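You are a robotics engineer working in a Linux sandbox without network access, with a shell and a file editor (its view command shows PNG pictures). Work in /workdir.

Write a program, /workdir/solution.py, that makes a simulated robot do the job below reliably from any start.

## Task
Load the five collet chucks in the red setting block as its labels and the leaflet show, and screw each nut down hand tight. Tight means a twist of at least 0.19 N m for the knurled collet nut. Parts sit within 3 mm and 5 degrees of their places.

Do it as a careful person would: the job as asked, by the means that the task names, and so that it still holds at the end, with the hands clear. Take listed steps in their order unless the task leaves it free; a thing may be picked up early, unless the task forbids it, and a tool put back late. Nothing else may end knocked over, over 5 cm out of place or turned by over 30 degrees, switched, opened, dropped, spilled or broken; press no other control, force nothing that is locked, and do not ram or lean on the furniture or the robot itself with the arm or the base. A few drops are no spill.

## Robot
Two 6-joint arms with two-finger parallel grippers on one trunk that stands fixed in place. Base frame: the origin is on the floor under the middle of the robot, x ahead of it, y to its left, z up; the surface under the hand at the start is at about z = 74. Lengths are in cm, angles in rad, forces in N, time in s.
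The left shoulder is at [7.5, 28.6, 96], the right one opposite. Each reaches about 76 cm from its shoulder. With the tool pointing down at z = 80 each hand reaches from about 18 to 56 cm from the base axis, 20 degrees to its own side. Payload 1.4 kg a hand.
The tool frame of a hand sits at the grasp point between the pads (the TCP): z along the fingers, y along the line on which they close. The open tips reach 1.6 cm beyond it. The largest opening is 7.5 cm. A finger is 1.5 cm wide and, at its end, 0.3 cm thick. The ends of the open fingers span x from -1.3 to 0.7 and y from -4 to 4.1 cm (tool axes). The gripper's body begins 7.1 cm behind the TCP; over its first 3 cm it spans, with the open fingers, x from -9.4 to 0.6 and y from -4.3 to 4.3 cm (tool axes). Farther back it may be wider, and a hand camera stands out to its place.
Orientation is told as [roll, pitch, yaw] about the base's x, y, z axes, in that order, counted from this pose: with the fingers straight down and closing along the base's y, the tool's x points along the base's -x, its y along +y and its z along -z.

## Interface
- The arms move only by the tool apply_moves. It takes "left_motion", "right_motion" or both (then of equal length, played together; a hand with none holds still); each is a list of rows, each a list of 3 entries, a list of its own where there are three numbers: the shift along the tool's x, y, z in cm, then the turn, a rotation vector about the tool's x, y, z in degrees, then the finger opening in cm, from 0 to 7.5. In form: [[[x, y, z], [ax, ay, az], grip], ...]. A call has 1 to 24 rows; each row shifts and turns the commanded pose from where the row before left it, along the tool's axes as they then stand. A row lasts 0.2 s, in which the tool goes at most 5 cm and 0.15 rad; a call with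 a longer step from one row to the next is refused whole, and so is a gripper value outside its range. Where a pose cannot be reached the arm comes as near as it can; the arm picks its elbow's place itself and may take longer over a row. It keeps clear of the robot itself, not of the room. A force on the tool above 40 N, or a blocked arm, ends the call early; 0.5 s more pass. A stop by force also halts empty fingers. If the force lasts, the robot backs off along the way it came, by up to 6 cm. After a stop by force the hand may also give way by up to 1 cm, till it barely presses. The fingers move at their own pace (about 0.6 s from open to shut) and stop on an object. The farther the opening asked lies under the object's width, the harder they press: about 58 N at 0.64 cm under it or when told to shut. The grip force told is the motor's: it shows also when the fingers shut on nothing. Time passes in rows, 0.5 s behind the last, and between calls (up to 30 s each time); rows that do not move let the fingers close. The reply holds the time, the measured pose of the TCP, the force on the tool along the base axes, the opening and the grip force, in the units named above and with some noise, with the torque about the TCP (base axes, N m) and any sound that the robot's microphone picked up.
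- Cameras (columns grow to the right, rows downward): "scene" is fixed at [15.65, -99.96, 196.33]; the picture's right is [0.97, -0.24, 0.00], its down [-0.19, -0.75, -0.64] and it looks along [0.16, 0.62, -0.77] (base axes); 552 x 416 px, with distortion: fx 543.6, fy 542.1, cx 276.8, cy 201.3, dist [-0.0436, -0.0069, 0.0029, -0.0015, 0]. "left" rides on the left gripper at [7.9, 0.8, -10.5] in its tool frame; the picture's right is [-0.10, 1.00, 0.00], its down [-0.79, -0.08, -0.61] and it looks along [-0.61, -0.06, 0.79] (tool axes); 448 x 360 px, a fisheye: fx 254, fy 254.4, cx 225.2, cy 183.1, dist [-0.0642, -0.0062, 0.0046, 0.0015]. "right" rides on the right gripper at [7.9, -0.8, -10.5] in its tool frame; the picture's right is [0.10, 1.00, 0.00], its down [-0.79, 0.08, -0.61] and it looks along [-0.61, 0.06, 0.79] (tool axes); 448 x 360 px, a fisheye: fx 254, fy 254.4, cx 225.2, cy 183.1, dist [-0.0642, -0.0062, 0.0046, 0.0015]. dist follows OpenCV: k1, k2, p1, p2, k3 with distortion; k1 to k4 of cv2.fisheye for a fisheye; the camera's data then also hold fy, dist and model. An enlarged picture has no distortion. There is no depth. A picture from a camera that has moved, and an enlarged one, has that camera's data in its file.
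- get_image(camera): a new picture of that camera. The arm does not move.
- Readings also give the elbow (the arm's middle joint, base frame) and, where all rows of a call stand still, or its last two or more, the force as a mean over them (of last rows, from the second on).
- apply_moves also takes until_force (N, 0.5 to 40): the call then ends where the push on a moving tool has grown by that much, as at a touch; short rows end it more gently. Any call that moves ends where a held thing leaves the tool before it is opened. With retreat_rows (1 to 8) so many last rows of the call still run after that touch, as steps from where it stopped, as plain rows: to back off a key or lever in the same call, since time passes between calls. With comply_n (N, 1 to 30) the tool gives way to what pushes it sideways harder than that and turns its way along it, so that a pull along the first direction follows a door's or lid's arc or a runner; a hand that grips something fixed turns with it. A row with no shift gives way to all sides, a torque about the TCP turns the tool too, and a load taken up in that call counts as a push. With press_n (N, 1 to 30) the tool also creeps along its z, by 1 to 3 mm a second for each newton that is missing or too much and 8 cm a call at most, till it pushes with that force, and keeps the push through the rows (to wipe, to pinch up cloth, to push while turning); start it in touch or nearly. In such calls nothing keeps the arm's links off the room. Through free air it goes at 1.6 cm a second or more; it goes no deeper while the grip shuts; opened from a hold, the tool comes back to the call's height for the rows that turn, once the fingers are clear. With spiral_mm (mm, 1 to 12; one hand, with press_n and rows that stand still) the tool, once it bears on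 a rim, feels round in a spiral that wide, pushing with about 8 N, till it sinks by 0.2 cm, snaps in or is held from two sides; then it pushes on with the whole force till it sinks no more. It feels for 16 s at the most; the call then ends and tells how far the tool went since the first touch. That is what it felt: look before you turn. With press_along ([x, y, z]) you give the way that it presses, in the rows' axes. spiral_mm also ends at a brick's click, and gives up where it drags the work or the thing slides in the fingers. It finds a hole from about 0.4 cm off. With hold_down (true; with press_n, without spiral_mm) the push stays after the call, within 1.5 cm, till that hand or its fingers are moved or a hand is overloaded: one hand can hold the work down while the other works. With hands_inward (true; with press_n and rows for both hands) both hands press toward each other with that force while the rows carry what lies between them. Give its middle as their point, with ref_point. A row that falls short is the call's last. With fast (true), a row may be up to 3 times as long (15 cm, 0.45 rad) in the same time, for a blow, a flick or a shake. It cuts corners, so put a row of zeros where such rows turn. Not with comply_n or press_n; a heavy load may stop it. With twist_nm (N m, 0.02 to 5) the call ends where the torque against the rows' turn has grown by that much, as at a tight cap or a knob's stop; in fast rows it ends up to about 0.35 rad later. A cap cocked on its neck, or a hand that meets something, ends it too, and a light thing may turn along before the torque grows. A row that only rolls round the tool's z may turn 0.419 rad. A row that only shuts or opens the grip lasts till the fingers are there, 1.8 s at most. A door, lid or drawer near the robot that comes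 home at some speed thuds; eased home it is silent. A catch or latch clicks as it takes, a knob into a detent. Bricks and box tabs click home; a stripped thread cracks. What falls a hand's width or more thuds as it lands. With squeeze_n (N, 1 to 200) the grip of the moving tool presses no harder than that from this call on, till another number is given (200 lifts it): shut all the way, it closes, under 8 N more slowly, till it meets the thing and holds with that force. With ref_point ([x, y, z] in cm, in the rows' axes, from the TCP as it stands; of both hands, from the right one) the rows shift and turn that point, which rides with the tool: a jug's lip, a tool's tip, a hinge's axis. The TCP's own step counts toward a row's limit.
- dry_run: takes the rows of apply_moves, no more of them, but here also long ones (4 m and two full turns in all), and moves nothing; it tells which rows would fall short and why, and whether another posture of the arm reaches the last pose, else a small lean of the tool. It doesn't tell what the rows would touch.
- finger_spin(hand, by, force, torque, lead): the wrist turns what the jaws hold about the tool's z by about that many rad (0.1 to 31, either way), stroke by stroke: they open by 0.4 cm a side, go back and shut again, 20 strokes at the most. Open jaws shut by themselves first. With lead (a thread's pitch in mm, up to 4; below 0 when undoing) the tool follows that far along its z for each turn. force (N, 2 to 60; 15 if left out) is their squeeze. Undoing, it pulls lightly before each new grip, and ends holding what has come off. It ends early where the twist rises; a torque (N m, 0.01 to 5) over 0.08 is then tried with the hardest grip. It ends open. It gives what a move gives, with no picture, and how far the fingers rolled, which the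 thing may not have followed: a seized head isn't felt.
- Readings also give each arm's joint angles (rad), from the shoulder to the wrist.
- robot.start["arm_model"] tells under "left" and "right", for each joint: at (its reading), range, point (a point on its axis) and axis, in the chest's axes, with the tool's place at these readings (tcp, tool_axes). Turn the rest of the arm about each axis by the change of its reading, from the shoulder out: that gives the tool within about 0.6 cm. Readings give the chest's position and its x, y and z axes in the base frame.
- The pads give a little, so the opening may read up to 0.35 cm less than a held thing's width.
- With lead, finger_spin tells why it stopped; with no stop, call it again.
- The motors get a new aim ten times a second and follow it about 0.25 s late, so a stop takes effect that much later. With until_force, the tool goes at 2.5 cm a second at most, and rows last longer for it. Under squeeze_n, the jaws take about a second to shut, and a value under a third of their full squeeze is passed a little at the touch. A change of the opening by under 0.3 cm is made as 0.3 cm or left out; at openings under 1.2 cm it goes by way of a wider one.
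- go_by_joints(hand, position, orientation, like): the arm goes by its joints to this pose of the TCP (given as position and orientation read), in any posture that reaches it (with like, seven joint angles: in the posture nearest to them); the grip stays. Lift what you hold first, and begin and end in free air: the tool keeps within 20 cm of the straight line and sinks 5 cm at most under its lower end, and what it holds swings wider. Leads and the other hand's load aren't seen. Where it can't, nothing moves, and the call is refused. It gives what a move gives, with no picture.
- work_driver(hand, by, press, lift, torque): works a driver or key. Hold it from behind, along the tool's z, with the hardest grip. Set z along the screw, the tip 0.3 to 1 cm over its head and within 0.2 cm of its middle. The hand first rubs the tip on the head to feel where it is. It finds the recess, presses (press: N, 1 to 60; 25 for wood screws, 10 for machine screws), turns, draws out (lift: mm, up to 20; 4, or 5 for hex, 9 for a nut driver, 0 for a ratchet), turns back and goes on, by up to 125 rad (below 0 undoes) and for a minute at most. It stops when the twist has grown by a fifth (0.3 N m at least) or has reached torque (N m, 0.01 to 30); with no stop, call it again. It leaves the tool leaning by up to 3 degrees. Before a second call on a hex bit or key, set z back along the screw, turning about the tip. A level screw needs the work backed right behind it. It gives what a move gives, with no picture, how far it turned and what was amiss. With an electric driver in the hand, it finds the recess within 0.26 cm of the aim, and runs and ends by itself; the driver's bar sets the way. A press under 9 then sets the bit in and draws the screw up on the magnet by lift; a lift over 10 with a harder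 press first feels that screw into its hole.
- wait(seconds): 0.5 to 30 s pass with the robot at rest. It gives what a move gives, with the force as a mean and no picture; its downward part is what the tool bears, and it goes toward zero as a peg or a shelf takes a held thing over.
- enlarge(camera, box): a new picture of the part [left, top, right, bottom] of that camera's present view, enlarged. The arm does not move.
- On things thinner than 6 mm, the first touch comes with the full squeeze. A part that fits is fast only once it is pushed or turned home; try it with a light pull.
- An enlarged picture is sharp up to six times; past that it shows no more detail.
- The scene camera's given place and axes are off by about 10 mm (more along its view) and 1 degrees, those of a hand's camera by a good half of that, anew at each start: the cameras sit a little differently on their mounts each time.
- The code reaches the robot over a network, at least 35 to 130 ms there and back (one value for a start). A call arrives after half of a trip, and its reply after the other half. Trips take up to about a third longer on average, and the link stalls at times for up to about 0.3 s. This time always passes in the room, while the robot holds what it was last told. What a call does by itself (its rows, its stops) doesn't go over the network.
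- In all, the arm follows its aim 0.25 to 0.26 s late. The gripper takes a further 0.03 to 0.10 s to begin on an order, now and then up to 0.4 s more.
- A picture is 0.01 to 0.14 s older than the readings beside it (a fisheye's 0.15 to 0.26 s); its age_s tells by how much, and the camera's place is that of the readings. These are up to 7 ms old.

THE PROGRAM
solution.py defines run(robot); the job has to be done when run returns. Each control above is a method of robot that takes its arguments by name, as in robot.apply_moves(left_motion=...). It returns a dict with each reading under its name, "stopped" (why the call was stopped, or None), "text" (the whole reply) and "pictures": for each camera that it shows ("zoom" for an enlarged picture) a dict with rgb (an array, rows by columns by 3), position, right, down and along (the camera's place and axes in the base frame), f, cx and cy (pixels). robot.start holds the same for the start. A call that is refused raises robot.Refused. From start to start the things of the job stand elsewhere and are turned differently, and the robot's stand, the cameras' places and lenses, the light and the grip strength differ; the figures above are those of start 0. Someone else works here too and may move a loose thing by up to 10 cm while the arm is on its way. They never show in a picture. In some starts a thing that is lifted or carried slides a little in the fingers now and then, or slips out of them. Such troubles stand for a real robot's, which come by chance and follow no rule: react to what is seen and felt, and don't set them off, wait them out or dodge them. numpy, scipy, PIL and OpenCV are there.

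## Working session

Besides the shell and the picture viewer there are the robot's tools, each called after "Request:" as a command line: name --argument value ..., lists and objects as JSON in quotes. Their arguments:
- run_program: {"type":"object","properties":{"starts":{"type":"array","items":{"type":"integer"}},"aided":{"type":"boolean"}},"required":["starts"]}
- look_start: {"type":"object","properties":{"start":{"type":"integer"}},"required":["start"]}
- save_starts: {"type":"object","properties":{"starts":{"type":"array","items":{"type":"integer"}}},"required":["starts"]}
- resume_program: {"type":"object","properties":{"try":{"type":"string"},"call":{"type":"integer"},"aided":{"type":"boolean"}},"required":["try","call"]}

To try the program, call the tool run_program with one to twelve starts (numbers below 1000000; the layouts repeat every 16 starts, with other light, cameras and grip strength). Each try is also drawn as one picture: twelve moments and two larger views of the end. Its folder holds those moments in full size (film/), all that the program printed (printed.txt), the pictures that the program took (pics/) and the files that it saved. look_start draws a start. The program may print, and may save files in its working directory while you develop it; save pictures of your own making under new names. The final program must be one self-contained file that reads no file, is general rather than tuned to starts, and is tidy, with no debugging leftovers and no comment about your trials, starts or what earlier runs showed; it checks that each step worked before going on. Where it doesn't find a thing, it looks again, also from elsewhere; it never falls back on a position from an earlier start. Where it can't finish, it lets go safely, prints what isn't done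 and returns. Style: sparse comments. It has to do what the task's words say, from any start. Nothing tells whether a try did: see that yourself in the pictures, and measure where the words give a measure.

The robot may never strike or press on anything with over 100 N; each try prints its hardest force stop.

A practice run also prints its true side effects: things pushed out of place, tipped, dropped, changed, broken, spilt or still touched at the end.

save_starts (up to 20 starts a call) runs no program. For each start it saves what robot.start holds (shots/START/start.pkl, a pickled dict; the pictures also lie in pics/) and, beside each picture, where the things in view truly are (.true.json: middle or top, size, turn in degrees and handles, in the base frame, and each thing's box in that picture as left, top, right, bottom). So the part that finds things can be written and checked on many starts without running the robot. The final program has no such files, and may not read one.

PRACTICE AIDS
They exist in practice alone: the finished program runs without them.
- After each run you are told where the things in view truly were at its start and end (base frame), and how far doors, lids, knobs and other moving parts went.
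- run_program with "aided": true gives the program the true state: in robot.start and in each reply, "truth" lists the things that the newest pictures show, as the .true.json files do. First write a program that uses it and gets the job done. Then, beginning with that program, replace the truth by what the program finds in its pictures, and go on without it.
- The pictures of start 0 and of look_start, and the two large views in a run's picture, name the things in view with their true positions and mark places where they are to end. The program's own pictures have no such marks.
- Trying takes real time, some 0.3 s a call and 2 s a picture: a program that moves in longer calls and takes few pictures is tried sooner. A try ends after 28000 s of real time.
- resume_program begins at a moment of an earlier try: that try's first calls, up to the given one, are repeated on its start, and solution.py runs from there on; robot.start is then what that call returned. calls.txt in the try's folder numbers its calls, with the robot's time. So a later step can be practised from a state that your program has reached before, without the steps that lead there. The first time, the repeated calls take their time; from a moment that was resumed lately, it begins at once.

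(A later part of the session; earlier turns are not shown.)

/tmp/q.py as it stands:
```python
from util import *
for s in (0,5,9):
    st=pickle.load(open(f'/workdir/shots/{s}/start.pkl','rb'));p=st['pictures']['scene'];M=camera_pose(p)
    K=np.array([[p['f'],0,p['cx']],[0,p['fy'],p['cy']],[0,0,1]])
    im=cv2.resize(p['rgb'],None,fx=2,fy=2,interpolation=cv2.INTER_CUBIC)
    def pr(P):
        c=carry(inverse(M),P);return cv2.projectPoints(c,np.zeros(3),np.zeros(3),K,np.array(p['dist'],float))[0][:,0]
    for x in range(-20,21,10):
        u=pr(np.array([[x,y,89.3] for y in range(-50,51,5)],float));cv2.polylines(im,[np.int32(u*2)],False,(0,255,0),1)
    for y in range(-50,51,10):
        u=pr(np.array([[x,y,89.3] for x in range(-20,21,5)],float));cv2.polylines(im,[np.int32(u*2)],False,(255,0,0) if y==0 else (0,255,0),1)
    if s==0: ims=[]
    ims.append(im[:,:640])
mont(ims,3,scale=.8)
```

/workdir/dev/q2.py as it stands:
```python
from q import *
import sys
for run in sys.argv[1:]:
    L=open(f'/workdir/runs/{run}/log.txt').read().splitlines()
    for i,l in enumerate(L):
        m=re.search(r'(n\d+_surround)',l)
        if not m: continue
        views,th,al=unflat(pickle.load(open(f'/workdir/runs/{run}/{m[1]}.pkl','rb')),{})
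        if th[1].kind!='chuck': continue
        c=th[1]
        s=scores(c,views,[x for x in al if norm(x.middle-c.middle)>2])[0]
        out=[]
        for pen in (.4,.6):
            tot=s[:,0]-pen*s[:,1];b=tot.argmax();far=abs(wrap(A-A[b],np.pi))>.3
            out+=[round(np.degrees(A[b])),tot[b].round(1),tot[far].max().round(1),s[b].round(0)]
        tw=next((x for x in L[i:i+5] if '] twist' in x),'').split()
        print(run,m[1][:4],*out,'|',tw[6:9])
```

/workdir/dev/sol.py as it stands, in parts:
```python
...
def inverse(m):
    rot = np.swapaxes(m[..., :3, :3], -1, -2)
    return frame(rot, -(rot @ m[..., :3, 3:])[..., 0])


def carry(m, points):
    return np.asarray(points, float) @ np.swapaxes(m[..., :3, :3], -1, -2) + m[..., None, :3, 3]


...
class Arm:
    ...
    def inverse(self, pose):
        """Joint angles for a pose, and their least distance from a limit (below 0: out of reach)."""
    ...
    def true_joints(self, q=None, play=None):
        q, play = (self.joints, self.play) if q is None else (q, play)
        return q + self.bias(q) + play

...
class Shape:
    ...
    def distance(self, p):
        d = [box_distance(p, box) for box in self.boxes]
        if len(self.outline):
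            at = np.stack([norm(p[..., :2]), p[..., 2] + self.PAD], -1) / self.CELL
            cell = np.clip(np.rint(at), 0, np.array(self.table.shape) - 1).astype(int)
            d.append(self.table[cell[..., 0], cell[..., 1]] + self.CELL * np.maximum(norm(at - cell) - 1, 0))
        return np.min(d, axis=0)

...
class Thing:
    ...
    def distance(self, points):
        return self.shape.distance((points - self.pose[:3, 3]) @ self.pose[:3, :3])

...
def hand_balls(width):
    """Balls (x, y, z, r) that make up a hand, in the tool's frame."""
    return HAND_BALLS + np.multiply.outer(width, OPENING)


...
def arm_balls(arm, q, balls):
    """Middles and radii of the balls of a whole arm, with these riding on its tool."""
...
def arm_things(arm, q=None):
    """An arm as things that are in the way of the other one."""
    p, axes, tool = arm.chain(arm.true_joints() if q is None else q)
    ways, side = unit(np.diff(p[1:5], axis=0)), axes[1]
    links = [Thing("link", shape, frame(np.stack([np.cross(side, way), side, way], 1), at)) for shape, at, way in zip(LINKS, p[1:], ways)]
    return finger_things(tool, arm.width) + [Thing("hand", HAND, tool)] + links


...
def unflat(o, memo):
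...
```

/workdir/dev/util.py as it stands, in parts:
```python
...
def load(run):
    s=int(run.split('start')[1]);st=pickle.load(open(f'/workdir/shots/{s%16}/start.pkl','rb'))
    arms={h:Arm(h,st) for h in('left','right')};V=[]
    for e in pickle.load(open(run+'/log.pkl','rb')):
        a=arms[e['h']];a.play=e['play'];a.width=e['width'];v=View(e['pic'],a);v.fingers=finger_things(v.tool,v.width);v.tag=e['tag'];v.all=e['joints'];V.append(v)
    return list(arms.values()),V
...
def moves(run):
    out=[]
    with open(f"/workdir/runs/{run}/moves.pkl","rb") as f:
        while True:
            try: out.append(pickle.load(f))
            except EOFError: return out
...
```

```bash
cd /workdir/dev; cat st.py | head -30; for r in ../runs/024_*; do echo "== $r"; grep -E "TROUBLE|SOUND|ASIDE|NOWATCH|Traceback" $r/log.txt | cut -c1-170; grep -E "tightened" $r/log.txt | awk '{printf "%s/%s/%s  ", $6,$7,$8} END {print ""}'; done
```

```text
"""st.py RUNPREFIX: one line per MOVE"""
import sys,glob,re
for d in sorted(sum((glob.glob(f'/workdir/runs/{p}*') for p in sys.argv[1:]),[])):
    print('==',d.split('/')[-1]);cur=None;t0=0
    for l in open(d+'/log.txt'):
        m=re.match(r'\[(\d+) t(\d+) r(\d+) c(\d+)\] (n\d+_)?(\w+) ?(.*)',l)
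        if not m:
            if 'SOUND' in l or 'Error' in l: print(' !'+l.strip()[:70],end='')
            continue
        n,t,r,c,pic,tag,w=m.groups();v=w.replace('[',' ').replace(']',' ').split()
        if tag=='MOVE':
            k=re.match(r'(\w+)@\[(.*?)\] (\w)\w+ (\S+) to (\w+) \[.*\] (\S+) (\S+)',w);p=k[2].split()
            print(f"\n{n} {k[1]}({float(p[0]):.0f},{float(p[1]):.0f}){k[3]} c{float(k[4]):.1f}>{k[5][:2]} g{float(k[6]):.1f}/{float(k[7]):.0f}",end='')
        elif tag=='pregrasp': print(f" p{v[0][2:]}",end='')
        elif tag=='hold':
            big=max(abs(float(x)) for x in v[1:4]);print(f" h{v[0][2:]}"+(f"({big:.1f})" if big>.5 else ''),end='')
        elif tag=='guide' and float(v[0])<.5: print(f" G{v[0][2:]}",end='')
        elif tag=='locate': print(f" L{v[0][2:]}/{v[1][2:]}z{float(v[4]):.2f}",end='')
        elif tag=='slot': print(f" s{float(v[0]):.0f}",end='')
        elif tag=='surround': print(f" S{float(v[2]):.0f}",end='')
        elif tag=='twist': print('|' if 'torque' in w else 'x' if 'left the' in w else '.',end='')
        elif tag=='tightened': print(f" T{v[1]}",end='')
        elif tag=='TROUBLE': print(' !!'+re.sub(r'stopped in row \d+ \(\w+ hand\): |; the commanded.*','',w),end='')
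        elif tag in('inspect','found','sweep'): print(f" <{tag}{pic or ''}{w[w.rfind('missing'):] if tag=='found' else ''}>",end='')
        elif tag=='END': print(f"\nEND t{t} r{r} c{c}",end='')
    print()
== ../runs/024_start32
[226 t340 r601 c37] TROUBLE stopped in row 5 (left hand): the held thing left the tool; the commanded pose is now the measured one
[504 t738 r1228 c63] TROUBLE stopped in row 7 (right hand): the held thing left the tool; the commanded pose is now the measured one
[524 t766 r1263 c65] TROUBLE the fingers do not get round the part
[533 t777 r1279 c66] TROUBLE the fingers do not get round the part
[894 t1280 r2081 c86] TROUBLE stopped in row 6 (right hand): the held thing left the tool; the commanded pose is now the measured one
2/4.03/-0.56  2/4.10/-0.48  2/4.02/-0.51  2/4.01/-0.57  2/4.04/-0.52  
== ../runs/024_start33
2/4.06/-0.60  2/4.03/-0.66  2/4.02/-0.59  2/4.06/-0.60  2/4.05/-0.56  
== ../runs/024_start50
[273 t483 r786 c42] TROUBLE stopped in row 6 (right hand): the arm was blocked; the commanded pose is now the measured one
[275 t486 r790 c43] ASIDE chuck@[55.4 12.3 84.1] 6 [56.45 13.47 74.75] 1.20
[430 t742 r1154 c55] TROUBLE stopped in row 9 (left hand): the held thing left the tool; the commanded pose is now the measured one
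[499 t847 r1295 c61] TROUBLE stopped in row 6 (left hand): the held thing left the tool; the commanded pose is now the measured one
2/4.09/-0.61  2/4.07/-0.63  2/4.04/-0.60  2/4.06/-0.60  2/4.06/-0.61  
== ../runs/024_start52
[346 t625 r993 c38] TROUBLE the chuck does not drop over the keys
[988 t1617 r2525 c84] TROUBLE stopped in row 6 (right hand): the held thing left the tool; the commanded pose is now the measured one
2/4.03/-0.58  2/4.06/-0.59  2/4.08/-0.61  2/4.04/-0.58  2/4.03/-0.62  
== ../runs/024_start54
[789 t1164 r1866 c111] TROUBLE the cutter is not in its seat
2/4.06/-0.59  2/4.02/-0.63  2/4.06/-0.59  2/4.13/-0.59  2/4.02/-0.62  
== ../runs/024_start55
[608 t860 r1443 c75] TROUBLE the cutter does not go in
[609 t861 r1444 c75] ASIDE cutter12@[ 55.9 -17.8  94.9] None [ 53.96 -39.3   74.46] 0.14
[653 t910 r1526 c90] NOWATCH 4 left [ 56.17 -17.64  89.46]
[695 t955 r1604 c97] NOWATCH 3 left [56.09 -4.84 89.46]
[765 t1022 r1736 c108] NOWATCH 4 left [56.06  1.56 89.46]
2/4.03/-0.55  2/4.02/-0.57  2/4.04/-0.61  2/4.10/-0.55  2/4.04/-0.57  
== ../runs/024_start58
[334 t546 r934 c66] NOWATCH 3 left [ 50.76 -12.66  88.08]
[679 t949 r1583 c88] TROUBLE the cutter does not go in
[680 t950 r1585 c88] ASIDE cutter6@[50.6 13.  95.2] None [ 47.21 -30.92  74.47] 0.38
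[766 t1024 r1751 c100] TROUBLE the cutter does not go in
[767 t1025 r1753 c100] ASIDE cutter6@[ 46.9 -30.7  82. ] None [ 47.21 -30.92  74.47] 0.38
[859 t1104 r1942 c114] TROUBLE the cutter does not go in
[860 t1105 r1944 c114] ASIDE cutter6@[ 47.4 -31.   82.8] None [ 47.21 -30.92  74.47] 0.38
[1228 t1702 r2970 c131] TROUBLE the nut is not where it was
[1232 t1712 r2983 c132] NOWATCH 3 left [42.17 -8.64 77.5 ]
2/4.02/-0.61  2/4.07/-0.59  2/4.06/-0.64  2/4.07/-0.59  2/4.02/-0.58  
== ../runs/024_start60
[408 t732 r1184 c49] TROUBLE the chuck does not drop over the keys
[553 t1031 r1558 c55] TROUBLE the chuck does not drop over the keys
2/4.06/-0.50  2/4.05/-0.56  2/4.04/-0.59  2/4.02/-0.54  2/4.02/-0.53  
== ../runs/024_start61
[152 t225 r423 c36] TROUBLE the chuck is not where it was
[159 t242 r447 c39] TROUBLE out of reach
[160 t246 r453 c41] TROUBLE out of reach
[161 t248 r455 c42] TROUBLE out of reach
[162 t251 r460 c43] TROUBLE out of reach
[164 t258 r468 c43] TROUBLE out of reach
2/4.04/-0.78  2/4.04/-0.63  2/4.05/-0.64  2/4.02/-0.59  2/4.06/-0.66  
== ../runs/024_start79
[651 t1060 r1643 c87] TROUBLE the collet is of another size
[1189 t1898 r3106 c130] TROUBLE the nut is not where it was
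2/4.14/-0.46  2/4.08/-0.54  2/4.16/-0.55  2/4.08/-0.56  2/4.59/-0.55  
== ../runs/024_start88
[82 t138 r273 c30] TROUBLE the chuck cannot be put there in this grip
[83 t140 r277 c30] ASIDE chuck@[38.2 20.1 84.7] None [47.36 23.7  76.3 ] 0.24
[105 t169 r327 c34] TROUBLE the chuck cannot be put there in this grip
[106 t172 r331 c34] ASIDE chuck@[40.3 22.2 83.9] None [43.76 26.37 76.3 ] 0.36
[235 t377 r655 c48] TROUBLE stopped in row 6 (left hand): the held thing left the tool; the commanded pose is now the measured one
[385 t620 r1009 c55] TROUBLE the chuck needs another grip
[387 t625 r1016 c56] TROUBLE the chuck is not where it was
[431 t698 r1112 c60] TROUBLE stopped in row 8 (right hand): the held thing left the tool; the commanded pose is now the measured one
[437 t705 r1123 c62] NOWATCH 3 left [40.09 19.53 77.5 ]
[1627 t2547 r4120 c119] TROUBLE the nut is not where it was
[1697 t2654 r4259 c126] TROUBLE stopped in row 7 (left hand): the held thing left the tool; the commanded pose is now the measured one
2/4.18/-0.56  2/4.04/-0.58  2/4.06/-0.55  2/4.13/-0.57  2/4.06/-0.57  
== ../runs/024_start89
2/4.04/-0.58  2/4.01/-0.65  2/4.03/-0.64  2/4.08/-0.58  2/4.17/-0.61  
```

View /workdir/runs/024_start60/film.png

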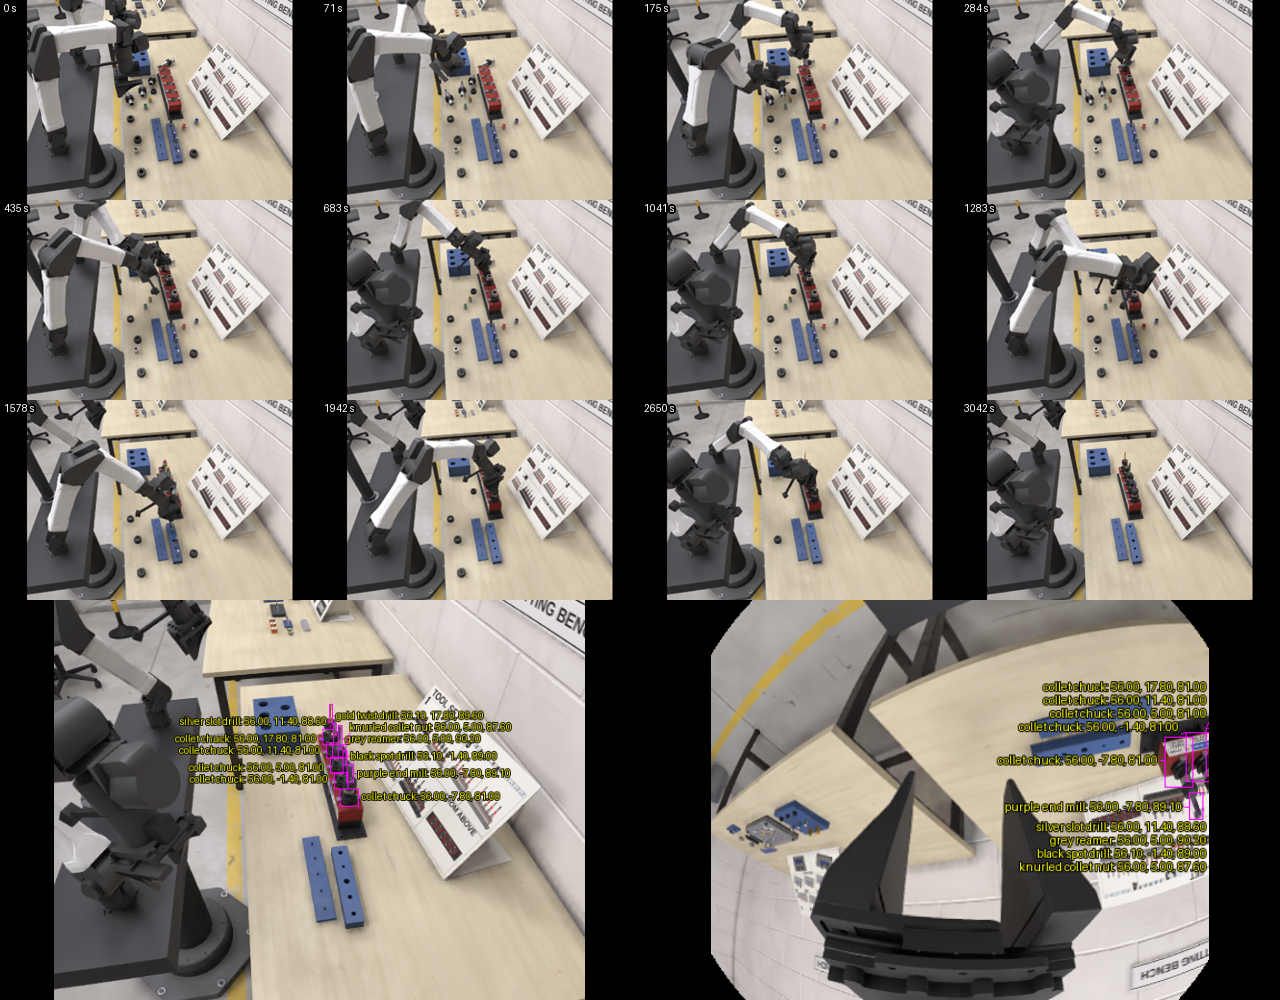

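```bash
cd /workdir/dev; python3 st.py 024_start60 | head -12 | cut -c1-900; awk '/^\[(14[0-9]|15[0-9]|16[0-9]|17[0-9]) /,/^\[18[0-9] /' ../runs/024_start61/log.txt | head -50 | cut -c1-220
```

```text
== 024_start60
 <foundmissing ()>
37 chuck(37,55)l c1.7>9 g8.6/50 p76 p80 h65 G45 h55 h65(0.7) h63 L58/67z-0.11
74 chuck(49,17)l c1.9>6 g11.1/50 p81 p74 h57 h66(4.8) h70 h68 L68/56z0.67 S-120. L84/75z0.75 S-120. L82/66z0.61 S-120| L69/77z-0.01
170 chuck(42,10)l c2.0>12 g8.2/80 p87 p82 h74 h59 h56 L69/67z0.84 S-120|| L65/57z0.70 S120|.|. L57/63z-0.06
242 chuck(33,4)l c2.4>8 g8.2/80 p85 p82 h69 h61 h67 L64/62z0.81 S-132. L61/78z0.71 S-132. L59/74z0.62 S-132. L59/73z0.70 S-132. L61/79z0.78 S-132. L61/76z0.78 S-132. L62/68z0.67 S-132. L60/79z0.78 S-132. !!the chuck does not drop over the keys L62/77z0.78 S-132. L59/72z0.68 S-132. L60/68z0.78 S-132. L60/77z0.77 S-132. L61/74z0.74 S-132. L61/72z0.76 S-132. L62/78z0.80 S-132. L60/81z0.78 S-132. !!the chuck does not drop over the keys L62/71z0.67 S-120. L66/70z0.72 S-132. L59/76z0.78 S-120. L69/73z0.72 S-132. L59/74z0.61 S-120| L63/59z0.76 S132| L65/76z-0.02
656 chuck(60,33)l c3.5>No g7.8/100 p77 p81
675 chuck(39,5)l c2.4>10 g8.3/70 p80 p81 h68 h58 h63 L64/63z0.10
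706 collet12(35,-30)r c0.7>12 g3.4/30 p95 p92 h92 h93 L80/85z0.04
730 collet8(45,-0)l c0.8>8 g3.3/30 p91 p90 h76 h77 h81 h84 L75/89z0.09
769 collet9(42,-5)l c0.8>9 g3.3/30 p92 p90 h68 h88 h74 h85 L71/89z0.11
810 collet10(65,-20)r c0.8>10 g3.3/30 p93 p85 h74 h79 L73/85z0.05
[144 t213 r405 c35] twist 2.62 -144.00 -54.28 -0.87 [-0.7 -0.5 -0.1] [ 0.1   0.02 -0.04] stopped in row 3 (right hand): the torque grew by the amount asked; the commanded pose is now the measured one
[149 t217 r413 c36] n023_locate 0.75 0.82 [ 0.02  0.02 -0.02] [ 0. -0.  1.] (0.82 0.41 0.51)
[149 t217 r413 c36] SAVED 
[149 t217 r413 c36] MOVE chuck@[32.8 11.1 76.2] left 1.89 to 6 [50.21 12.53 74.75] 8.30 70.00
[152 t225 r423 c36] n024_pregrasp 0.31 [0.03 0.18 0.05]
[152 t225 r423 c36] TROUBLE the chuck is not where it was
[152 t225 r423 c36] SAVED 
[152 t225 r423 c36] watch 17.20 85.79
[154 t228 r428 c37] watch 23.38 38.82
[157 t235 r436 c37] watch 31.92 38.59
[158 t235 r439 c38] n025_inspect [32.87 11.3  76.  ] (chuck@[31.2  6.4 75.9]) (0.64) () ()
[158 t235 r439 c38] SAVED 
[158 t235 r439 c38] MOVE chuck@[31.2  6.4 75.9] right 1.90 to 9 [50.24 -0.27 74.75] 11.10 50.00
[159 t242 r447 c39] TROUBLE out of reach
[159 t242 r447 c39] SAVED 
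[159 t242 r447 c40] MOVE chuck@[31.2  6.4 75.9] right 3.27 to 8 [50.23  6.13 74.75] 11.10 60.00
[160 t246 r453 c41] TROUBLE out of reach
[160 t246 r453 c41] SAVED 
[160 t246 r453 c41] MOVE chuck@[31.2  6.4 75.9] right 3.56 to 9 [50.24 -0.27 74.75] 11.10 60.00
[161 t248 r455 c42] TROUBLE out of reach
[161 t248 r455 c42] SAVED 
[161 t248 r456 c42] MOVE chuck@[31.2  6.4 75.9] right 4.50 to 9 [50.24 -0.27 74.75] 11.32 50.00
[162 t251 r460 c43] TROUBLE out of reach
[162 t251 r460 c43] SAVED 
[162 t251 r460 c43] MOVE chuck@[48.5 27.4 76.1] left 6.06 to 6 [50.21 12.53 74.75] 7.79 80.00
[164 t258 r468 c43] TROUBLE out of reach
[164 t258 r468 c43] SAVED 
[164 t258 r468 c44] MOVE chuck@[48.5 27.4 76.1] left 5.05 to 9 [50.24 -0.27 74.75] 10.35 90.00
[166 t262 r473 c44] n026_pregrasp 0.80 [ 0.19 -0.   -0.06]
[169 t264 r476 c44] n027_pregrasp 0.79 [ 0.07 -0.1  -0.04]
[172 t268 r481 c44] closed 2.64 2.72 [ 0.04 -0.03  0.12 -0.    0.    0.  ]
[175 t271 r487 c44] n028_hold 0.77 [-0.03  0.1  -0.  ] [ 0.53  0.32 -0.01]
[179 t285 r511 c44] watch 23.81 33.11
[181 t285 r514 c44] n029_hold 0.70 [ 0.17 -0.01 -0.09] [-0.23 -1.5   0.01]
```

```bash
cd /workdir/dev; timeout 300 python3 q2.py 024_start60 024_start52 | cut -c10-; cat calls.py
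```

```text
60 n020 51 23.4 15.5 [40. 42.] 51 15.0 3.6 [40. 42.] | ['-120.00', '-119.74', '-0.07']
60 n022 -57 35.7 17.0 [62. 65.] -57 22.7 6.0 [62. 65.] | ['-120.00', '-119.28', '-0.08']
60 n024 3 19.6 11.1 [40. 52.] 3 9.2 1.6 [40. 52.] | ['-120.00', '-5.39', '-0.17']
60 n034 12 35.1 12.5 [62. 68.] 12 21.5 2.1 [62. 68.] | ['-120.00', '-20.84', '0.04']
60 n036 30 22.0 15.3 [46. 59.] 30 10.2 1.3 [46. 59.] | ['120.00', '6.97', '0.01']
60 n046 -21 18.4 14.8 [47. 72.] 36 5.6 5.3 [31. 43.] | ['-132.00', '-131.84', '-0.10']
60 n048 51 21.1 18.5 [37. 40.] 51 13.1 6.6 [37. 40.] | ['-132.00', '-131.88', '-0.03']
60 n050 -66 36.4 24.6 [63. 67.] -66 23.0 10.8 [63. 67.] | ['-132.00', '-131.51', '-0.00']
60 n052 -21 33.2 19.6 [57. 59.] -21 21.4 6.2 [57. 59.] | ['-132.00', '-131.88', '0.02']
60 n054 -21 18.0 16.4 [45. 67.] -81 6.6 6.5 [36. 49.] | ['-132.00', '-131.53', '-0.10']
60 n056 84 22.9 18.9 [41. 46.] 84 13.7 6.5 [41. 46.] | ['-132.00', '-131.67', '-0.12']
60 n058 -36 36.0 16.3 [60. 60.] -36 24.0 6.5 [60. 60.] | ['-132.00', '-131.69', '0.01']
60 n060 -84 17.0 16.3 [37. 49.] 63 7.8 7.5 [32. 40.] | ['-132.00', '-131.53', '0.04']
60 n062 72 26.0 16.1 [44. 44.] 72 17.2 4.3 [44. 44.] | ['-132.00', '-131.94', '-0.00']
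60 n064 -57 30.8 23.1 [56. 62.] -57 18.4 9.3 [56. 62.] | ['-132.00', '-131.79', '-0.08']
60 n066 -6 28.6 21.8 [48. 49.] -6 18.8 8.0 [48. 49.] | ['-132.00', '-131.48', '-0.05']
60 n068 45 19.0 16.6 [35. 40.] 45 11.0 3.7 [35. 40.] | ['-132.00', '-131.77', '0.03']
60 n070 -87 25.6 21.2 [45. 48.] -87 16.0 7.8 [45. 48.] | ['-132.00', '-131.58', '-0.03']
60 n072 -66 16.5 11.1 [43. 67.] -66 3.1 0.7 [43. 67.] | ['-132.00', '-131.89', '-0.05']
60 n074 15 21.3 17.6 [39. 45.] 15 12.3 3.8 [39. 45.] | ['-132.00', '-131.78', '-0.04']
60 n076 63 21.2 16.6 [38. 41.] 63 13.0 5.8 [38. 41.] | ['-132.00', '-131.74', '-0.03']
60 n078 -69 37.5 17.4 [64. 66.] -69 24.3 7.2 [64. 66.] | ['-120.00', '-119.54', '-0.09']
60 n080 -9 28.9 16.2 [49. 50.] -9 18.9 4.0 [49. 50.] | ['-132.00', '-131.09', '0.01']
60 n082 42 22.3 18.4 [40. 44.] 42 13.5 5.3 [40. 44.] | ['-120.00', '-119.35', '-0.11']
60 n084 -66 32.8 14.8 [60. 67.] -66 19.4 4.9 [60. 67.] | ['-132.00', '-131.40', '-0.08']
60 n086 -78 19.2 15.7 [48. 72.] -90 6.7 3.7 [39. 54.] | ['-120.00', '-0.18', '-0.15']
60 n088 -24 19.5 14.7 [39. 50.] -24 9.5 7.5 [39. 50.] | ['132.00', '12.67', '-0.90']
52 n009 -48 30.6 19.1 [52. 53.] -48 20.0 4.6 [52. 53.] | ['-132.00', '-131.62', '-0.04']
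52 n021 66 27.7 17.4 [47. 48.] 63 18.1 5.4 [46. 47.] | ['-108.00', '-71.20', '-1.00']
52 n033 -15 25.9 9.7 [47. 54.] -12 15.5 -2.6 [47. 52.] | ['-132.00', '-131.65', '-0.05']
52 n035 39 21.2 11.6 [37. 39.] 39 13.4 1.3 [37. 39.] | ['-132.00', '-131.73', '0.00']
52 n037 87 27.1 19.2 [45. 46.] 87 17.9 7.6 [45. 46.] | ['-132.00', '-131.08', '-0.07']
52 n039 -36 34.2 15.6 [58. 60.] -36 22.2 5.8 [58. 60.] | ['-132.00', '-131.48', '0.03']
52 n041 12 23.4 16.4 [41. 44.] 12 14.6 4.4 [41. 44.] | ['-132.00', '-131.17', '-0.00']
52 n043 63 21.0 12.6 [37. 40.] 63 13.0 -0.0 [37. 40.] | ['-132.00', '-131.63', '-0.01']
52 n045 -66 33.7 19.6 [60. 65.] -66 20.7 6.4 [60. 65.] | ['-132.00', '-131.55', '0.01']
52 n047 -18 27.7 16.8 [50. 56.] -18 16.5 3.4 [50. 56.] | ['-132.00', '-131.84', '0.03']
52 n049 33 18.5 12.0 [34. 40.] 33 10.5 2.0 [34. 40.] | ['-132.00', '-131.89', '-0.01']
52 n051 81 22.3 14.8 [41. 46.] 81 13.1 1.6 [41. 46.] | ['-132.00', '-131.68', '-0.02']
52 n053 -48 35.4 14.9 [59. 60.] -48 23.4 5.3 [59. 60.] | ['-132.00', '-131.83', '0.02']
from util import *
import sys
M=moves(sys.argv[1])
for n,name,kw,r in (M if isinstance(M,list) else M.values()):
    if int(sys.argv[2])<=n<=int(sys.argv[3]):
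        h=[h for h in('left','right') if h+'_motion' in kw]
        print(n,name,h,len(kw[h[0]+'_motion']) if h else '',{k:v for k,v in kw.items() if 'motion' not in k})
        for a in h: print('    ',np.array(r[a+'_position']),np.degrees(r[a+'_orientation']).round(),'F',np.array(r[a+'_ft_force']),'T',np.array(r[a+'_torque']),'w',r[a+'_width'],r[a+'_grasp_force'],np.array(r[a+'_joint angles']),(r['stopped'] or '')[:50])
```

```bash
cd /workdir/dev; python3 calls.py 024_start61 153 166; python3 - <<'E'
from util import *
M=moves('024_start61')
for n,name,kw,r in (M if isinstance(M,list) else M.values()):
    if n in (159,160,162,164): print(n,r['text'][:700].replace('\n',' | '));print()
E
```

```text
154 apply_moves ['left'] 11 {}
     [26.31 -0.14 83.65] [ 39.  -4. -47.] F [0.9 0.1 2.1] T [ 0.05  0.06 -0.03] w 7.49 0.0 [1.21 0.82 0.   1.4  1.16 2.22 0.49] 
156 apply_moves ['right'] 24 {}
     [38.77 -1.36 94.38] [-17. -38. 131.] F [-2.1 -1.   0.1] T [-0.08  0.02 -0.03] w 7.49 0.1 [ 0.55  0.4   0.    1.55  0.94  0.89 -1.54] 
157 apply_moves ['right'] 1 {}
     [38.44 -0.94 93.85] [-18. -38. 133.] F [ 3.5 -0.2  2.1] T [-0.03  0.01  0.  ] w 7.49 0.1 [ 0.56  0.41  0.    1.56  0.93  0.88 -1.56] 
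159 apply_moves ['right'] 21 {}
     [34.76  1.95 87.5 ] [ -4. -35.  92.] F [ 2.6 -0.4  6.6] T [-0.21  0.31  0.1 ] w 3.86 0.1 [ 0.75  0.37  0.    1.87  0.41  1.17 -0.74] 
160 apply_moves ['right'] 14 {}
     [34.71  1.34 83.72] [ -1. -26.  85.] F [5.1 2.6 4.9] T [-0.22  0.38  0.04] w 3.84 0.0 [ 0.78  0.5   0.    1.79  0.48  1.29 -0.64] 
161 apply_moves ['right'] 6 {}
     [34.61  1.35 83.67] [ -1. -26.  84.] F [3.9 2.6 4.5] T [-0.18  0.38 -0.01] w 3.84 0.1 [ 0.78  0.5   0.    1.79  0.48  1.29 -0.64] 
162 apply_moves ['right'] 10 {}
     [32.71  0.91 83.26] [ 14. -29.  72.] F [6.5 4.4 6.5] T [-0.35  0.36 -0.03] w 3.84 0.0 [ 0.72  0.51  0.    1.82  0.49  1.11 -0.53] 
163 apply_moves ['right'] 24 {}
     [ 22.8  -37.12 107.68] [ -7. -19. -24.] F [1.8 0.  1. ] T [-0.05 -0.02  0.07] w 3.89 0.0 [-0.29 -0.38  0.    1.72  1.48  1.72  0.12] 
164 apply_moves ['right'] 2 {}
     [ 20.82 -37.48 107.69] [ -9. -18. -29.] F [2.6 2.  2.2] T [0.01 0.   0.02] w 3.89 0.0 [-0.31 -0.4   0.    1.74  1.53  1.78  0.18] 
165 apply_moves ['left'] 14 {}
     [52.52 27.28 81.24] [  3.  -3. -16.] F [-6.3  1.   0.5] T [ 0.04 -0.01 -0.01] w 3.89 0.0 [ 0.09  1.03  0.    0.95  1.1   1.61 -0.18] 
159 clock: 241.8 | left_position: [25.27, -0.36, 82.39] | left_orientation: [0.633, -0.037, -0.813] | left_ft_force: [-1.6, -0.4, -2.2] | left_torque: [0.23, 0.05, -0.07] | left_width: 7.46 | left_grasp_force: 0.0 | left_joint angles: [1.216, 0.834, 0.0, 1.41, 1.145, 2.161, 0.49] | left_elbow: [13.49, 9.79, 113.7] | right_position: [34.76, 1.95, 87.5] | right_orientation: [-0.073, -0.615, 1.609] | right_ft_force: [2.6, -0.4, 6.6] | right_torque: [-0.21, 0.31, 0.1] | right_width: 3.86 | right_grasp_force: 0.1 | right_joint angles: [0.75, 0.372, 0.0, 1.868, 0.415, 1.173, -0.737] | right_elbow: [14.51, -22.1, 120.6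] | right hand out of reach, approached as far as the arm can: row 18 (row 18: the arm would meet the other arm; short 

160 clock: 245.8 | left_position: [24.78, -0.96, 82.17] | left_orientation: [0.619, -0.045, -0.829] | left_ft_force: [-3.1, -1.7, -3.6] | left_torque: [0.31, -0.07, -0.22] | left_width: 7.44 | left_grasp_force: 0.1 | left_joint angles: [1.23, 0.834, 0.0, 1.412, 1.129, 2.152, 0.487] | left_elbow: [13.19, 9.71, 113.69] | right_position: [34.71, 1.34, 83.72] | right_orientation: [-0.012, -0.457, 1.477] | right_ft_force: [5.1, 2.6, 4.9] | right_torque: [-0.22, 0.38, 0.04] | right_width: 3.84 | right_grasp_force: 0.0 | right_joint angles: [0.782, 0.501, 0.0, 1.791, 0.48, 1.293, -0.641] | right_elbow: [16.4, -19.69, 119.21] | right hand out of reach, approached as far as the arm can: row 11 (row 11: the arm would meet the other arm; s

162 clock: 251.3 | left_position: [24.12, -1.81, 81.96] | left_orientation: [0.581, -0.059, -0.822] | left_ft_force: [-4.9, -3.7, -3.6] | left_torque: [0.38, -0.12, -0.25] | left_width: 7.42 | left_grasp_force: 0.1 | left_joint angles: [1.243, 0.833, 0.0, 1.405, 1.115, 2.121, 0.497] | left_elbow: [12.99, 9.61, 113.81] | right_position: [32.71, 0.91, 83.26] | right_orientation: [0.243, -0.505, 1.264] | right_ft_force: [6.5, 4.4, 6.5] | right_torque: [-0.35, 0.36, -0.03] | right_width: 3.84 | right_grasp_force: 0.0 | right_joint angles: [0.724, 0.51, 0.0, 1.819, 0.494, 1.108, -0.525] | right_elbow: [17.08, -20.11, 119.02] | right hand out of reach, approached as far as the arm can: row 10 (row 10: the arm would meet the other arm;

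164 clock: 258.1 | left_position: [26.62, -0.69, 83.83] | left_orientation: [0.69, -0.089, -0.84] | left_ft_force: [-0.4, -0.2, 0.7] | left_torque: [-0.07, -0.07, -0.02] | left_width: 7.49 | left_grasp_force: 0.0 | left_joint angles: [1.215, 0.815, 0.0, 1.398, 1.147, 2.236, 0.482] | left_elbow: [13.4, 10.09, 114.08] | right_position: [20.82, -37.48, 107.69] | right_orientation: [-0.152, -0.307, -0.498] | right_ft_force: [2.6, 2.0, 2.2] | right_torque: [0.01, 0.0, 0.02] | right_width: 3.89 | right_grasp_force: 0.0 | right_joint angles: [-0.309, -0.403, 0.0, 1.74, 1.531, 1.777, 0.183] | right_elbow: [-2.01, -27.51, 120.31] | right hand out of reach, approached as far as the arm can: row 1 (row 1: joint 4 at its end (1 is at the sh
```

```bash
cd /workdir/dev; python3 st.py 024_start58 024_start54 024_start55 024_start79 024_start88 | grep -E "==|!!" | cut -c1-600
```

```text
== 024_start54
713 cutter12(55,-36)r c0.3>12 g5.6/30 p65 p77 h65 h58 h66(0.6) h76 h65 h65(0.7) h67(0.6) h62(1.6) h55 h49 L60/21z-0.10 L82/22z-0.04 L74/25z0.02 !!the cutter is not in its seat <inspectn162_>
== 024_start55
560 cutter12(54,-39)r c0.3>12 g5.6/30 p69 p71 h80 h84 h79 h84 h81 h86 h82 h87 !!the cutter does not go in h83 h80 h82 h92 h84 L76/64z0.03
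== 024_start58
605 cutter6(47,-31)r c0.8>6 g5.5/50 p88 p84 h86 h95 h85 h74 h76 h79 h90 h93 h92 h92 h90 h87 !!the cutter does not go in h80 h74 G48 h91 G48 h88 G48 h84 h88 h87 G47 h90 h84 G48 h89 G49 h87 G49 h86 G48 h89 G47 h87 h85 h87 G48 h87 !!the cutter does not go in G46 h81 G47 h80 G48 h91 h85 G45 h89 G46 h83 G46 h86 G49 h85 G49 h84 G44 h80 G47 h85 h85 G46 h85 G48 h88 h82 h83 h86 h76 !!the cutter does not go in h85(0.6) h87 G49 h90 G47 h87 h74 h88 G44 h86 h86 h86 h82 h84 h86 L79/71z0.05
1225 nut(43,-10)l c0.6>6 g2.0/30 p24 !!the nut is not where it was <inspectn302_>
== 024_start79
649 collet12(37,-30)r c3.8>No g0.9/140 p61 !!the collet is of another size <inspectn115_>
1183 nut(42,-3)l c0.8>8 g1.8/40 p72 p30 !!the nut is not where it was <inspectn233_>
== 024_start88
68 chuck(39,21)r c2.0>12 g11.1/50 p83 p65 h71(5.5) !!the chuck cannot be put there in this grip
93 chuck(40,22)r c2.0>12 g11.1/50 p51 p45 h71(7.3) !!the chuck cannot be put there in this grip
221 chuck(38,60)l c1.7>10 g8.6/50 p73 p76 !!the held thing left the tool <inspectn035_>
383 chuck(31,41)l c7.2>No g5.9/110 p72 !!the chuck needs another grip
385 chuck(60,32)l c4.2>No g7.7/110 p36 !!the chuck is not where it was <inspectn056_>
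418 chuck(37,21)r c3.4>10 g8.4/60 p81 p86 !!the held thing left the tool <inspectn061_>
1625 nut(64,-29)r c8.0>No g1.7/68 p08 !!the nut is not where it was <inspectn263_> <foundmissing ()>
1684 nut(45,25)l c0.9>9 g1.8/40 p76 p73 !!the held thing left the tool <inspectn266_>
```

```bash
cd /workdir/dev; sed -n 1,200p util.py | grep -A12 "def state"; ls ../runs/024_start61/film ../runs/024_start61/state01*; python3 - <<'E'
from util import *
M=moves('024_start61')
for n,name,kw,r in (M if isinstance(M,list) else M.values()):
    if n in (159,160,162,164): t=r['text'];print(n,t[t.index('out of reach'):][:700].replace('\n',' | '));print()
for k in (158,159,160,161,162):
    st=pickle.load(open(f'/workdir/runs/024_start61/state{k:04d}.pkl','rb'))[1];s=unflat(st,{})
    l,r=s['arms']
    for a,b in((r,l),(l,r)):
        p,rad=arm_balls(a,a.true_joints(),hand_balls(a.width))
        d=np.array([t.distance(p)-rad for t in arm_things(b)])
        i,j=np.unravel_index(d.argmin(),d.shape)
        print(k,a.name,d.min().round(2),'thing',i,'ball',j,len(p),p[j],carry(inverse(a.tool),[p[j]]),carry(inverse(b.tool),[p[j]]))
    print(np.degrees(l.offsets),np.degrees(r.offsets))
E
```

```text
def state(run,k=0):
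    f=sorted(glob.glob(f'/workdir/runs/{run}/state*.pkl'))
    f=f[k] if k<30 else [x for x in f if int(x[-8:-4])<=k][-1]
    return unflat(pickle.load(open(f,'rb'))[1],{})
def pic_views(run,lo,hi,arms):
    V=[];M=None
    for f in sorted(glob.glob(f'/workdir/runs/{run}/pics/*_zoom.json')):
        n=int(os.path.basename(f).split('_')[0])
        if lo<=n<=hi:
            p=json.load(open(f));p['rgb']=cv2.imread(f[:-4]+'png')[...,::-1]
            M=M or moves(run);last=[m for m in M if m[0]<n][-1][3]
            a=min(arms,key=lambda a:norm((a.pose_in(last)@a.given_mount)[:3,3]-p['position']));a.play=np.zeros(6);a.width=7.5;v=View(p,a);v.fingers=finger_things(v.tool,7.5);V.append(v)
    return V
../runs/024_start61/state0100.pkl
../runs/024_start61/state0128.pkl
../runs/024_start61/state0149.pkl
../runs/024_start61/state0152.pkl
../runs/024_start61/state0158.pkl
../runs/024_start61/state0159.pkl
../runs/024_start61/state0160.pkl
../runs/024_start61/state0161.pkl
../runs/024_start61/state0162.pkl
../runs/024_start61/state0164.pkl
../runs/024_start61/state0197.pkl

../runs/024_start61/film:
00_0s.png
01_75s.png
02_131s.png
03_206s.png
04_325s.png
05_498s.png
06_764s.png
07_942s.png
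08_1161s.png
09_1435s.png
10_1774s.png
11_2151s.png
159 out of reach, approached as far as the arm can: row 18 (row 18: the arm would meet the other arm; short by 1.1 cm and 0.035 rad) | right joints allow a turn about the tool's z of: [1.047, 0.0] | chest position: [0.0, -0.02, 95.99] | chest axes: [[1.0, 0.0, 0.0], [0.0, 1.0, 0.0], [0.0, 0.0, 1.0]]

160 out of reach, approached as far as the arm can: row 11 (row 11: the arm would meet the other arm; short by 0.8 cm and 0.017 rad) | right joints allow a turn about the tool's z of: [2.793, 0.0] | chest position: [0.0, -0.02, 95.99] | chest axes: [[1.0, 0.0, 0.0], [0.0, 1.0, 0.0], [0.0, 0.0, 1.0]]

162 out of reach, approached as far as the arm can: row 10 (row 10: the arm would meet the other arm; short by 0.3 cm and 0.0 rad) | right joints allow a turn about the tool's z of: [0.0, -0.175] | chest position: [0.0, -0.02, 95.99] | chest axes: [[1.0, 0.0, 0.0], [0.0, 1.0, 0.0], [0.0, 0.0, 1.0]]

164 out of reach, approached as far as the arm can: row 1 (row 1: joint 4 at its end (1 is at the shoulder); short by 0.5 cm and 0.017 rad) | right joints allow a turn about the tool's z of: [1.222, -0.349] | chest position: [0.0, -0.02, 95.99] | chest axes: [[1.0, 0.0, 0.0], [0.0, 1.0, 0.0], [0.0, 0.0, 1.0]]

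158 right 1.42 thing 1 ball 17 103 [35.02 -4.51 94.31] [[ 0.03  4.37 -2.  ]] [[-10.06   8.46  -7.17]]
158 left 1.32 thing 1 ball 26 103 [32.33 -4.22 90.93] [[-8.    4.94 -5.7 ]] [[0.23 7.28 1.2 ]]
[ 0.22  0.77  0.04  3.95 -1.06 -1.32] [ 0.04  0.38 -0.26 -0.71  0.1  -4.63]
159 right -1.46 thing 4 ball 91 103 [ 28.    -8.44 112.79] [[ -6.43   4.1  -26.83]] [[ -7.48  14.64 -27.53]]
159 left -0.53 thing 1 ball 28 103 [29.14 -1.58 89.71] [[-4.27  4.93 -5.7 ]] [[ 1.1   5.14 -3.96]]
[ 0.22  0.77  0.04  3.95 -1.06 -1.32] [ 0.04  0.38 -0.26 -0.71  0.1  -4.63]
160 right -1.55 thing 4 ball 92 103 [ 27.09  -7.98 112.93] [[ -4.28   5.4  -30.59]] [[ -6.75  14.87 -27.65]]
160 left -1.15 thing 1 ball 22 103 [29.56 -1.82 88.1 ] [[-4.75  4.77 -4.1 ]] [[ 0.93  4.43 -5.44]]
[ 0.22  0.77  0.04  3.95 -1.06 -1.32] [ 0.04  0.38 -0.26 -0.71  0.1  -4.63]
161 right -1.57 thing 4 ball 92 103 [ 27.04  -7.95 112.9 ] [[ -4.25   5.38 -30.6 ]] [[ -6.72  14.86 -27.63]]
161 left -1.18 thing 4 ball 92 103 [ 19.9   -6.14 107.41] [[ -0.58   8.4  -25.42]] [[ -3.46  12.84 -25.31]]
[ 0.22  0.77  0.04  3.95 -1.06 -1.32] [ 0.04  0.38 -0.26 -0.71  0.1  -4.63]
162 right -1.24 thing 1 ball 77 103 [29.86 -2.65 91.22] [[-0.5  3.2 -8.4]] [[-5.46  7.02 -6.63]]
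162 left -1.46 thing 1 ball 28 103 [28.15 -2.63 89.27] [[-4.27  4.91 -5.7 ]] [[ 0.76  4.56 -6.59]]
[ 0.22  0.77  0.04  3.95 -1.06 -1.32] [ 0.04  0.38 -0.26 -0.71  0.1  -4.63]
```

```bash
cd /workdir/dev; awk -F'[][ ]' '$2>=605 && $2<=700' ../runs/024_start58/log.txt | cut -c1-170
```

```text
[605 t874 r1453 c83] n132_locate 0.87 0.74 [ 0.04 -0.04  0.04] [-0.  0.  1.] (0.74 0.59)
[605 t874 r1453 c83] SAVED 
[605 t874 r1453 c83] MOVE cutter6@[ 47.2 -31.   79.1] right 0.76 to 6 [50.75 12.94 85.  ] 5.46 50.00
[607 t879 r1458 c84] n133_pregrasp 0.88 [-0.11 -0.19  0.04]
[611 t883 r1461 c84] n134_pregrasp 0.84 [ 0.06  0.28 -0.01]
[616 t889 r1466 c84] closed 0.46 0.60 [ 0.03 -0.05  0.15 -0.   -0.   -0.  ]
[620 t902 r1484 c84] watch 25.00 35.44
[622 t902 r1486 c84] n135_guide 0.94
[622 t902 r1486 c84] n136_hold 0.86 [ 0.08 -0.06  0.2 ] [-0.03 -0.08 -0.  ]
[625 t907 r1492 c84] steer 2 [-0.05  0.01  0.33] [0.52 0.19 0.  ]
[627 t907 r1494 c84] n137_guide 0.88
[627 t907 r1494 c84] n138_hold 0.95 [-0.   -0.04 -0.02] [-0.2   0.11  0.  ]
[629 t909 r1496 c84] steer 1 [-0.03 -0.02 -0.11] [0.74 0.08 0.  ]
[631 t909 r1498 c85] n139_guide 0.86
[631 t909 r1498 c85] n140_hold 0.85 [ 0.    0.08 -0.07] [-0.18  0.01  0.  ]
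[633 t911 r1502 c85] steer 1 [-0.03  0.2   0.39] [-0.83  0.74  0.  ]
[636 t913 r1506 c85] n141_guide 0.90
[636 t913 r1507 c85] n142_hold 0.74 [ 0.2   0.37 -0.19] [ 2.71 -0.77 -0.03]
[639 t916 r1511 c85] steer 2 [-0.06 -0.08 -0.34] [ 0.37 -0.28  0.  ]
[641 t916 r1516 c85] n143_guide 0.83
[641 t916 r1516 c85] n144_hold 0.76 [-0.05  0.   -0.03] [-1.32  0.24  0.01]
[644 t919 r1520 c85] steer 2 [-0.02  0.15  0.53] [0.31 0.54 0.  ]
[646 t919 r1523 c85] n145_guide 0.90
[646 t919 r1523 c85] n146_hold 0.79 [-0.01 -0.05  0.04] [-1.37  0.46  0.  ]
[649 t923 r1526 c85] steer 2 [0.15 0.02 0.32] [ 0.02 -0.04  0.  ]
[651 t923 r1529 c85] n147_guide 0.88
[651 t923 r1530 c87] n148_hold 0.90 [-0.15 -0.41  0.27] [ 0.11 -0.02 -0.  ]
[654 t928 r1537 c87] steer 2 [-0.06  0.04 -0.22] [-0.39 -0.01  0.  ]
[656 t928 r1540 c87] n149_guide 0.85
[656 t928 r1540 c87] n150_hold 0.93 [ 0.   -0.   -0.02] [-0.1   0.03  0.  ]
[658 t930 r1544 c87] steer 1 [-0.07  0.16  0.49] [-0.86  0.44  0.  ]
[661 t932 r1549 c87] n151_guide 0.90
[661 t932 r1549 c87] n152_hold 0.92 [ 0.17 -0.14 -0.08] [ 0.06 -0.14  0.01]
[664 t936 r1555 c87] steer 2 [ 0.05 -0.07 -0.16] [ 0.34 -0.07  0.  ]
[666 t936 r1558 c87] n153_guide 0.85
[666 t936 r1558 c87] n154_hold 0.92 [-0.08  0.11  0.05] [ 0.12  0.07 -0.01]
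[668 t939 r1562 c88] steer 1 [0.02 0.08 0.45] [-0.23  0.45  0.  ]
[671 t940 r1567 c88] n155_guide 0.89
[671 t940 r1568 c88] n156_hold 0.90 [-0.   -0.05 -0.02] [-0.27  0.1   0.  ]
[674 t944 r1574 c88] steer 2 [-0.03 -0.04 -0.16] [0.62 0.18 0.  ]
[676 t944 r1577 c88] n157_guide 0.85
[676 t944 r1577 c88] n158_hold 0.87 [-0.01  0.06  0.01] [ 0.36 -0.23 -0.  ]
[678 t947 r1581 c88] steer 1 [0.05 0.09 0.47] [-0.3   1.04  0.  ]
[679 t949 r1583 c88] TROUBLE the cutter does not go in
[679 t949 r1583 c88] SAVED 
[680 t950 r1585 c88] ASIDE cutter6@[50.6 13.  95.2] None [ 47.21 -30.92  74.47] 0.38
[682 t958 r1597 c88] watch 22.05 14.98
[684 t958 r1599 c89] n159_guide 0.54
[684 t958 r1599 c89] n160_hold 0.80 [ 0.08  0.18 -0.19] [-0.26  0.13  0.  ]
[686 t961 r1602 c89] steer 1 [0.06 0.   0.03] [ 0.18  0.32 -0.  ]
[688 t961 r1605 c89] n161_guide 0.51
[688 t961 r1605 c89] n162_hold 0.74 [0.07 0.07 0.  ] [ 0.4  -0.13 -0.  ]
[689 t962 r1606 c89] steer 0 [-0.01  0.02 -0.06] [-0.14  0.52 -0.  ]
[691 t962 r1609 c89] n163_guide 0.48
[691 t962 r1611 c91] n164_hold 0.91 [-0.2  -0.37  0.05] [-0.14  0.16 -0.01]
[693 t966 r1617 c91] steer 1 [-0.06  0.02 -0.06] [-0.2   0.37 -0.  ]
[695 t966 r1620 c91] n165_guide 0.48
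[695 t966 r1620 c91] n166_hold 0.88 [-0.03 -0.05  0.  ] [-0.   -0.02 -0.  ]
[697 t969 r1625 c91] steer 1 [0.44 0.09 0.61] [-0.5   0.88 -0.  ]
[700 t970 r1630 c91] n167_guide 0.48
[700 t970 r1630 c91] n168_hold 0.84 [-0.15 -0.22  0.07] [ 0.24 -0.1  -0.01]
```

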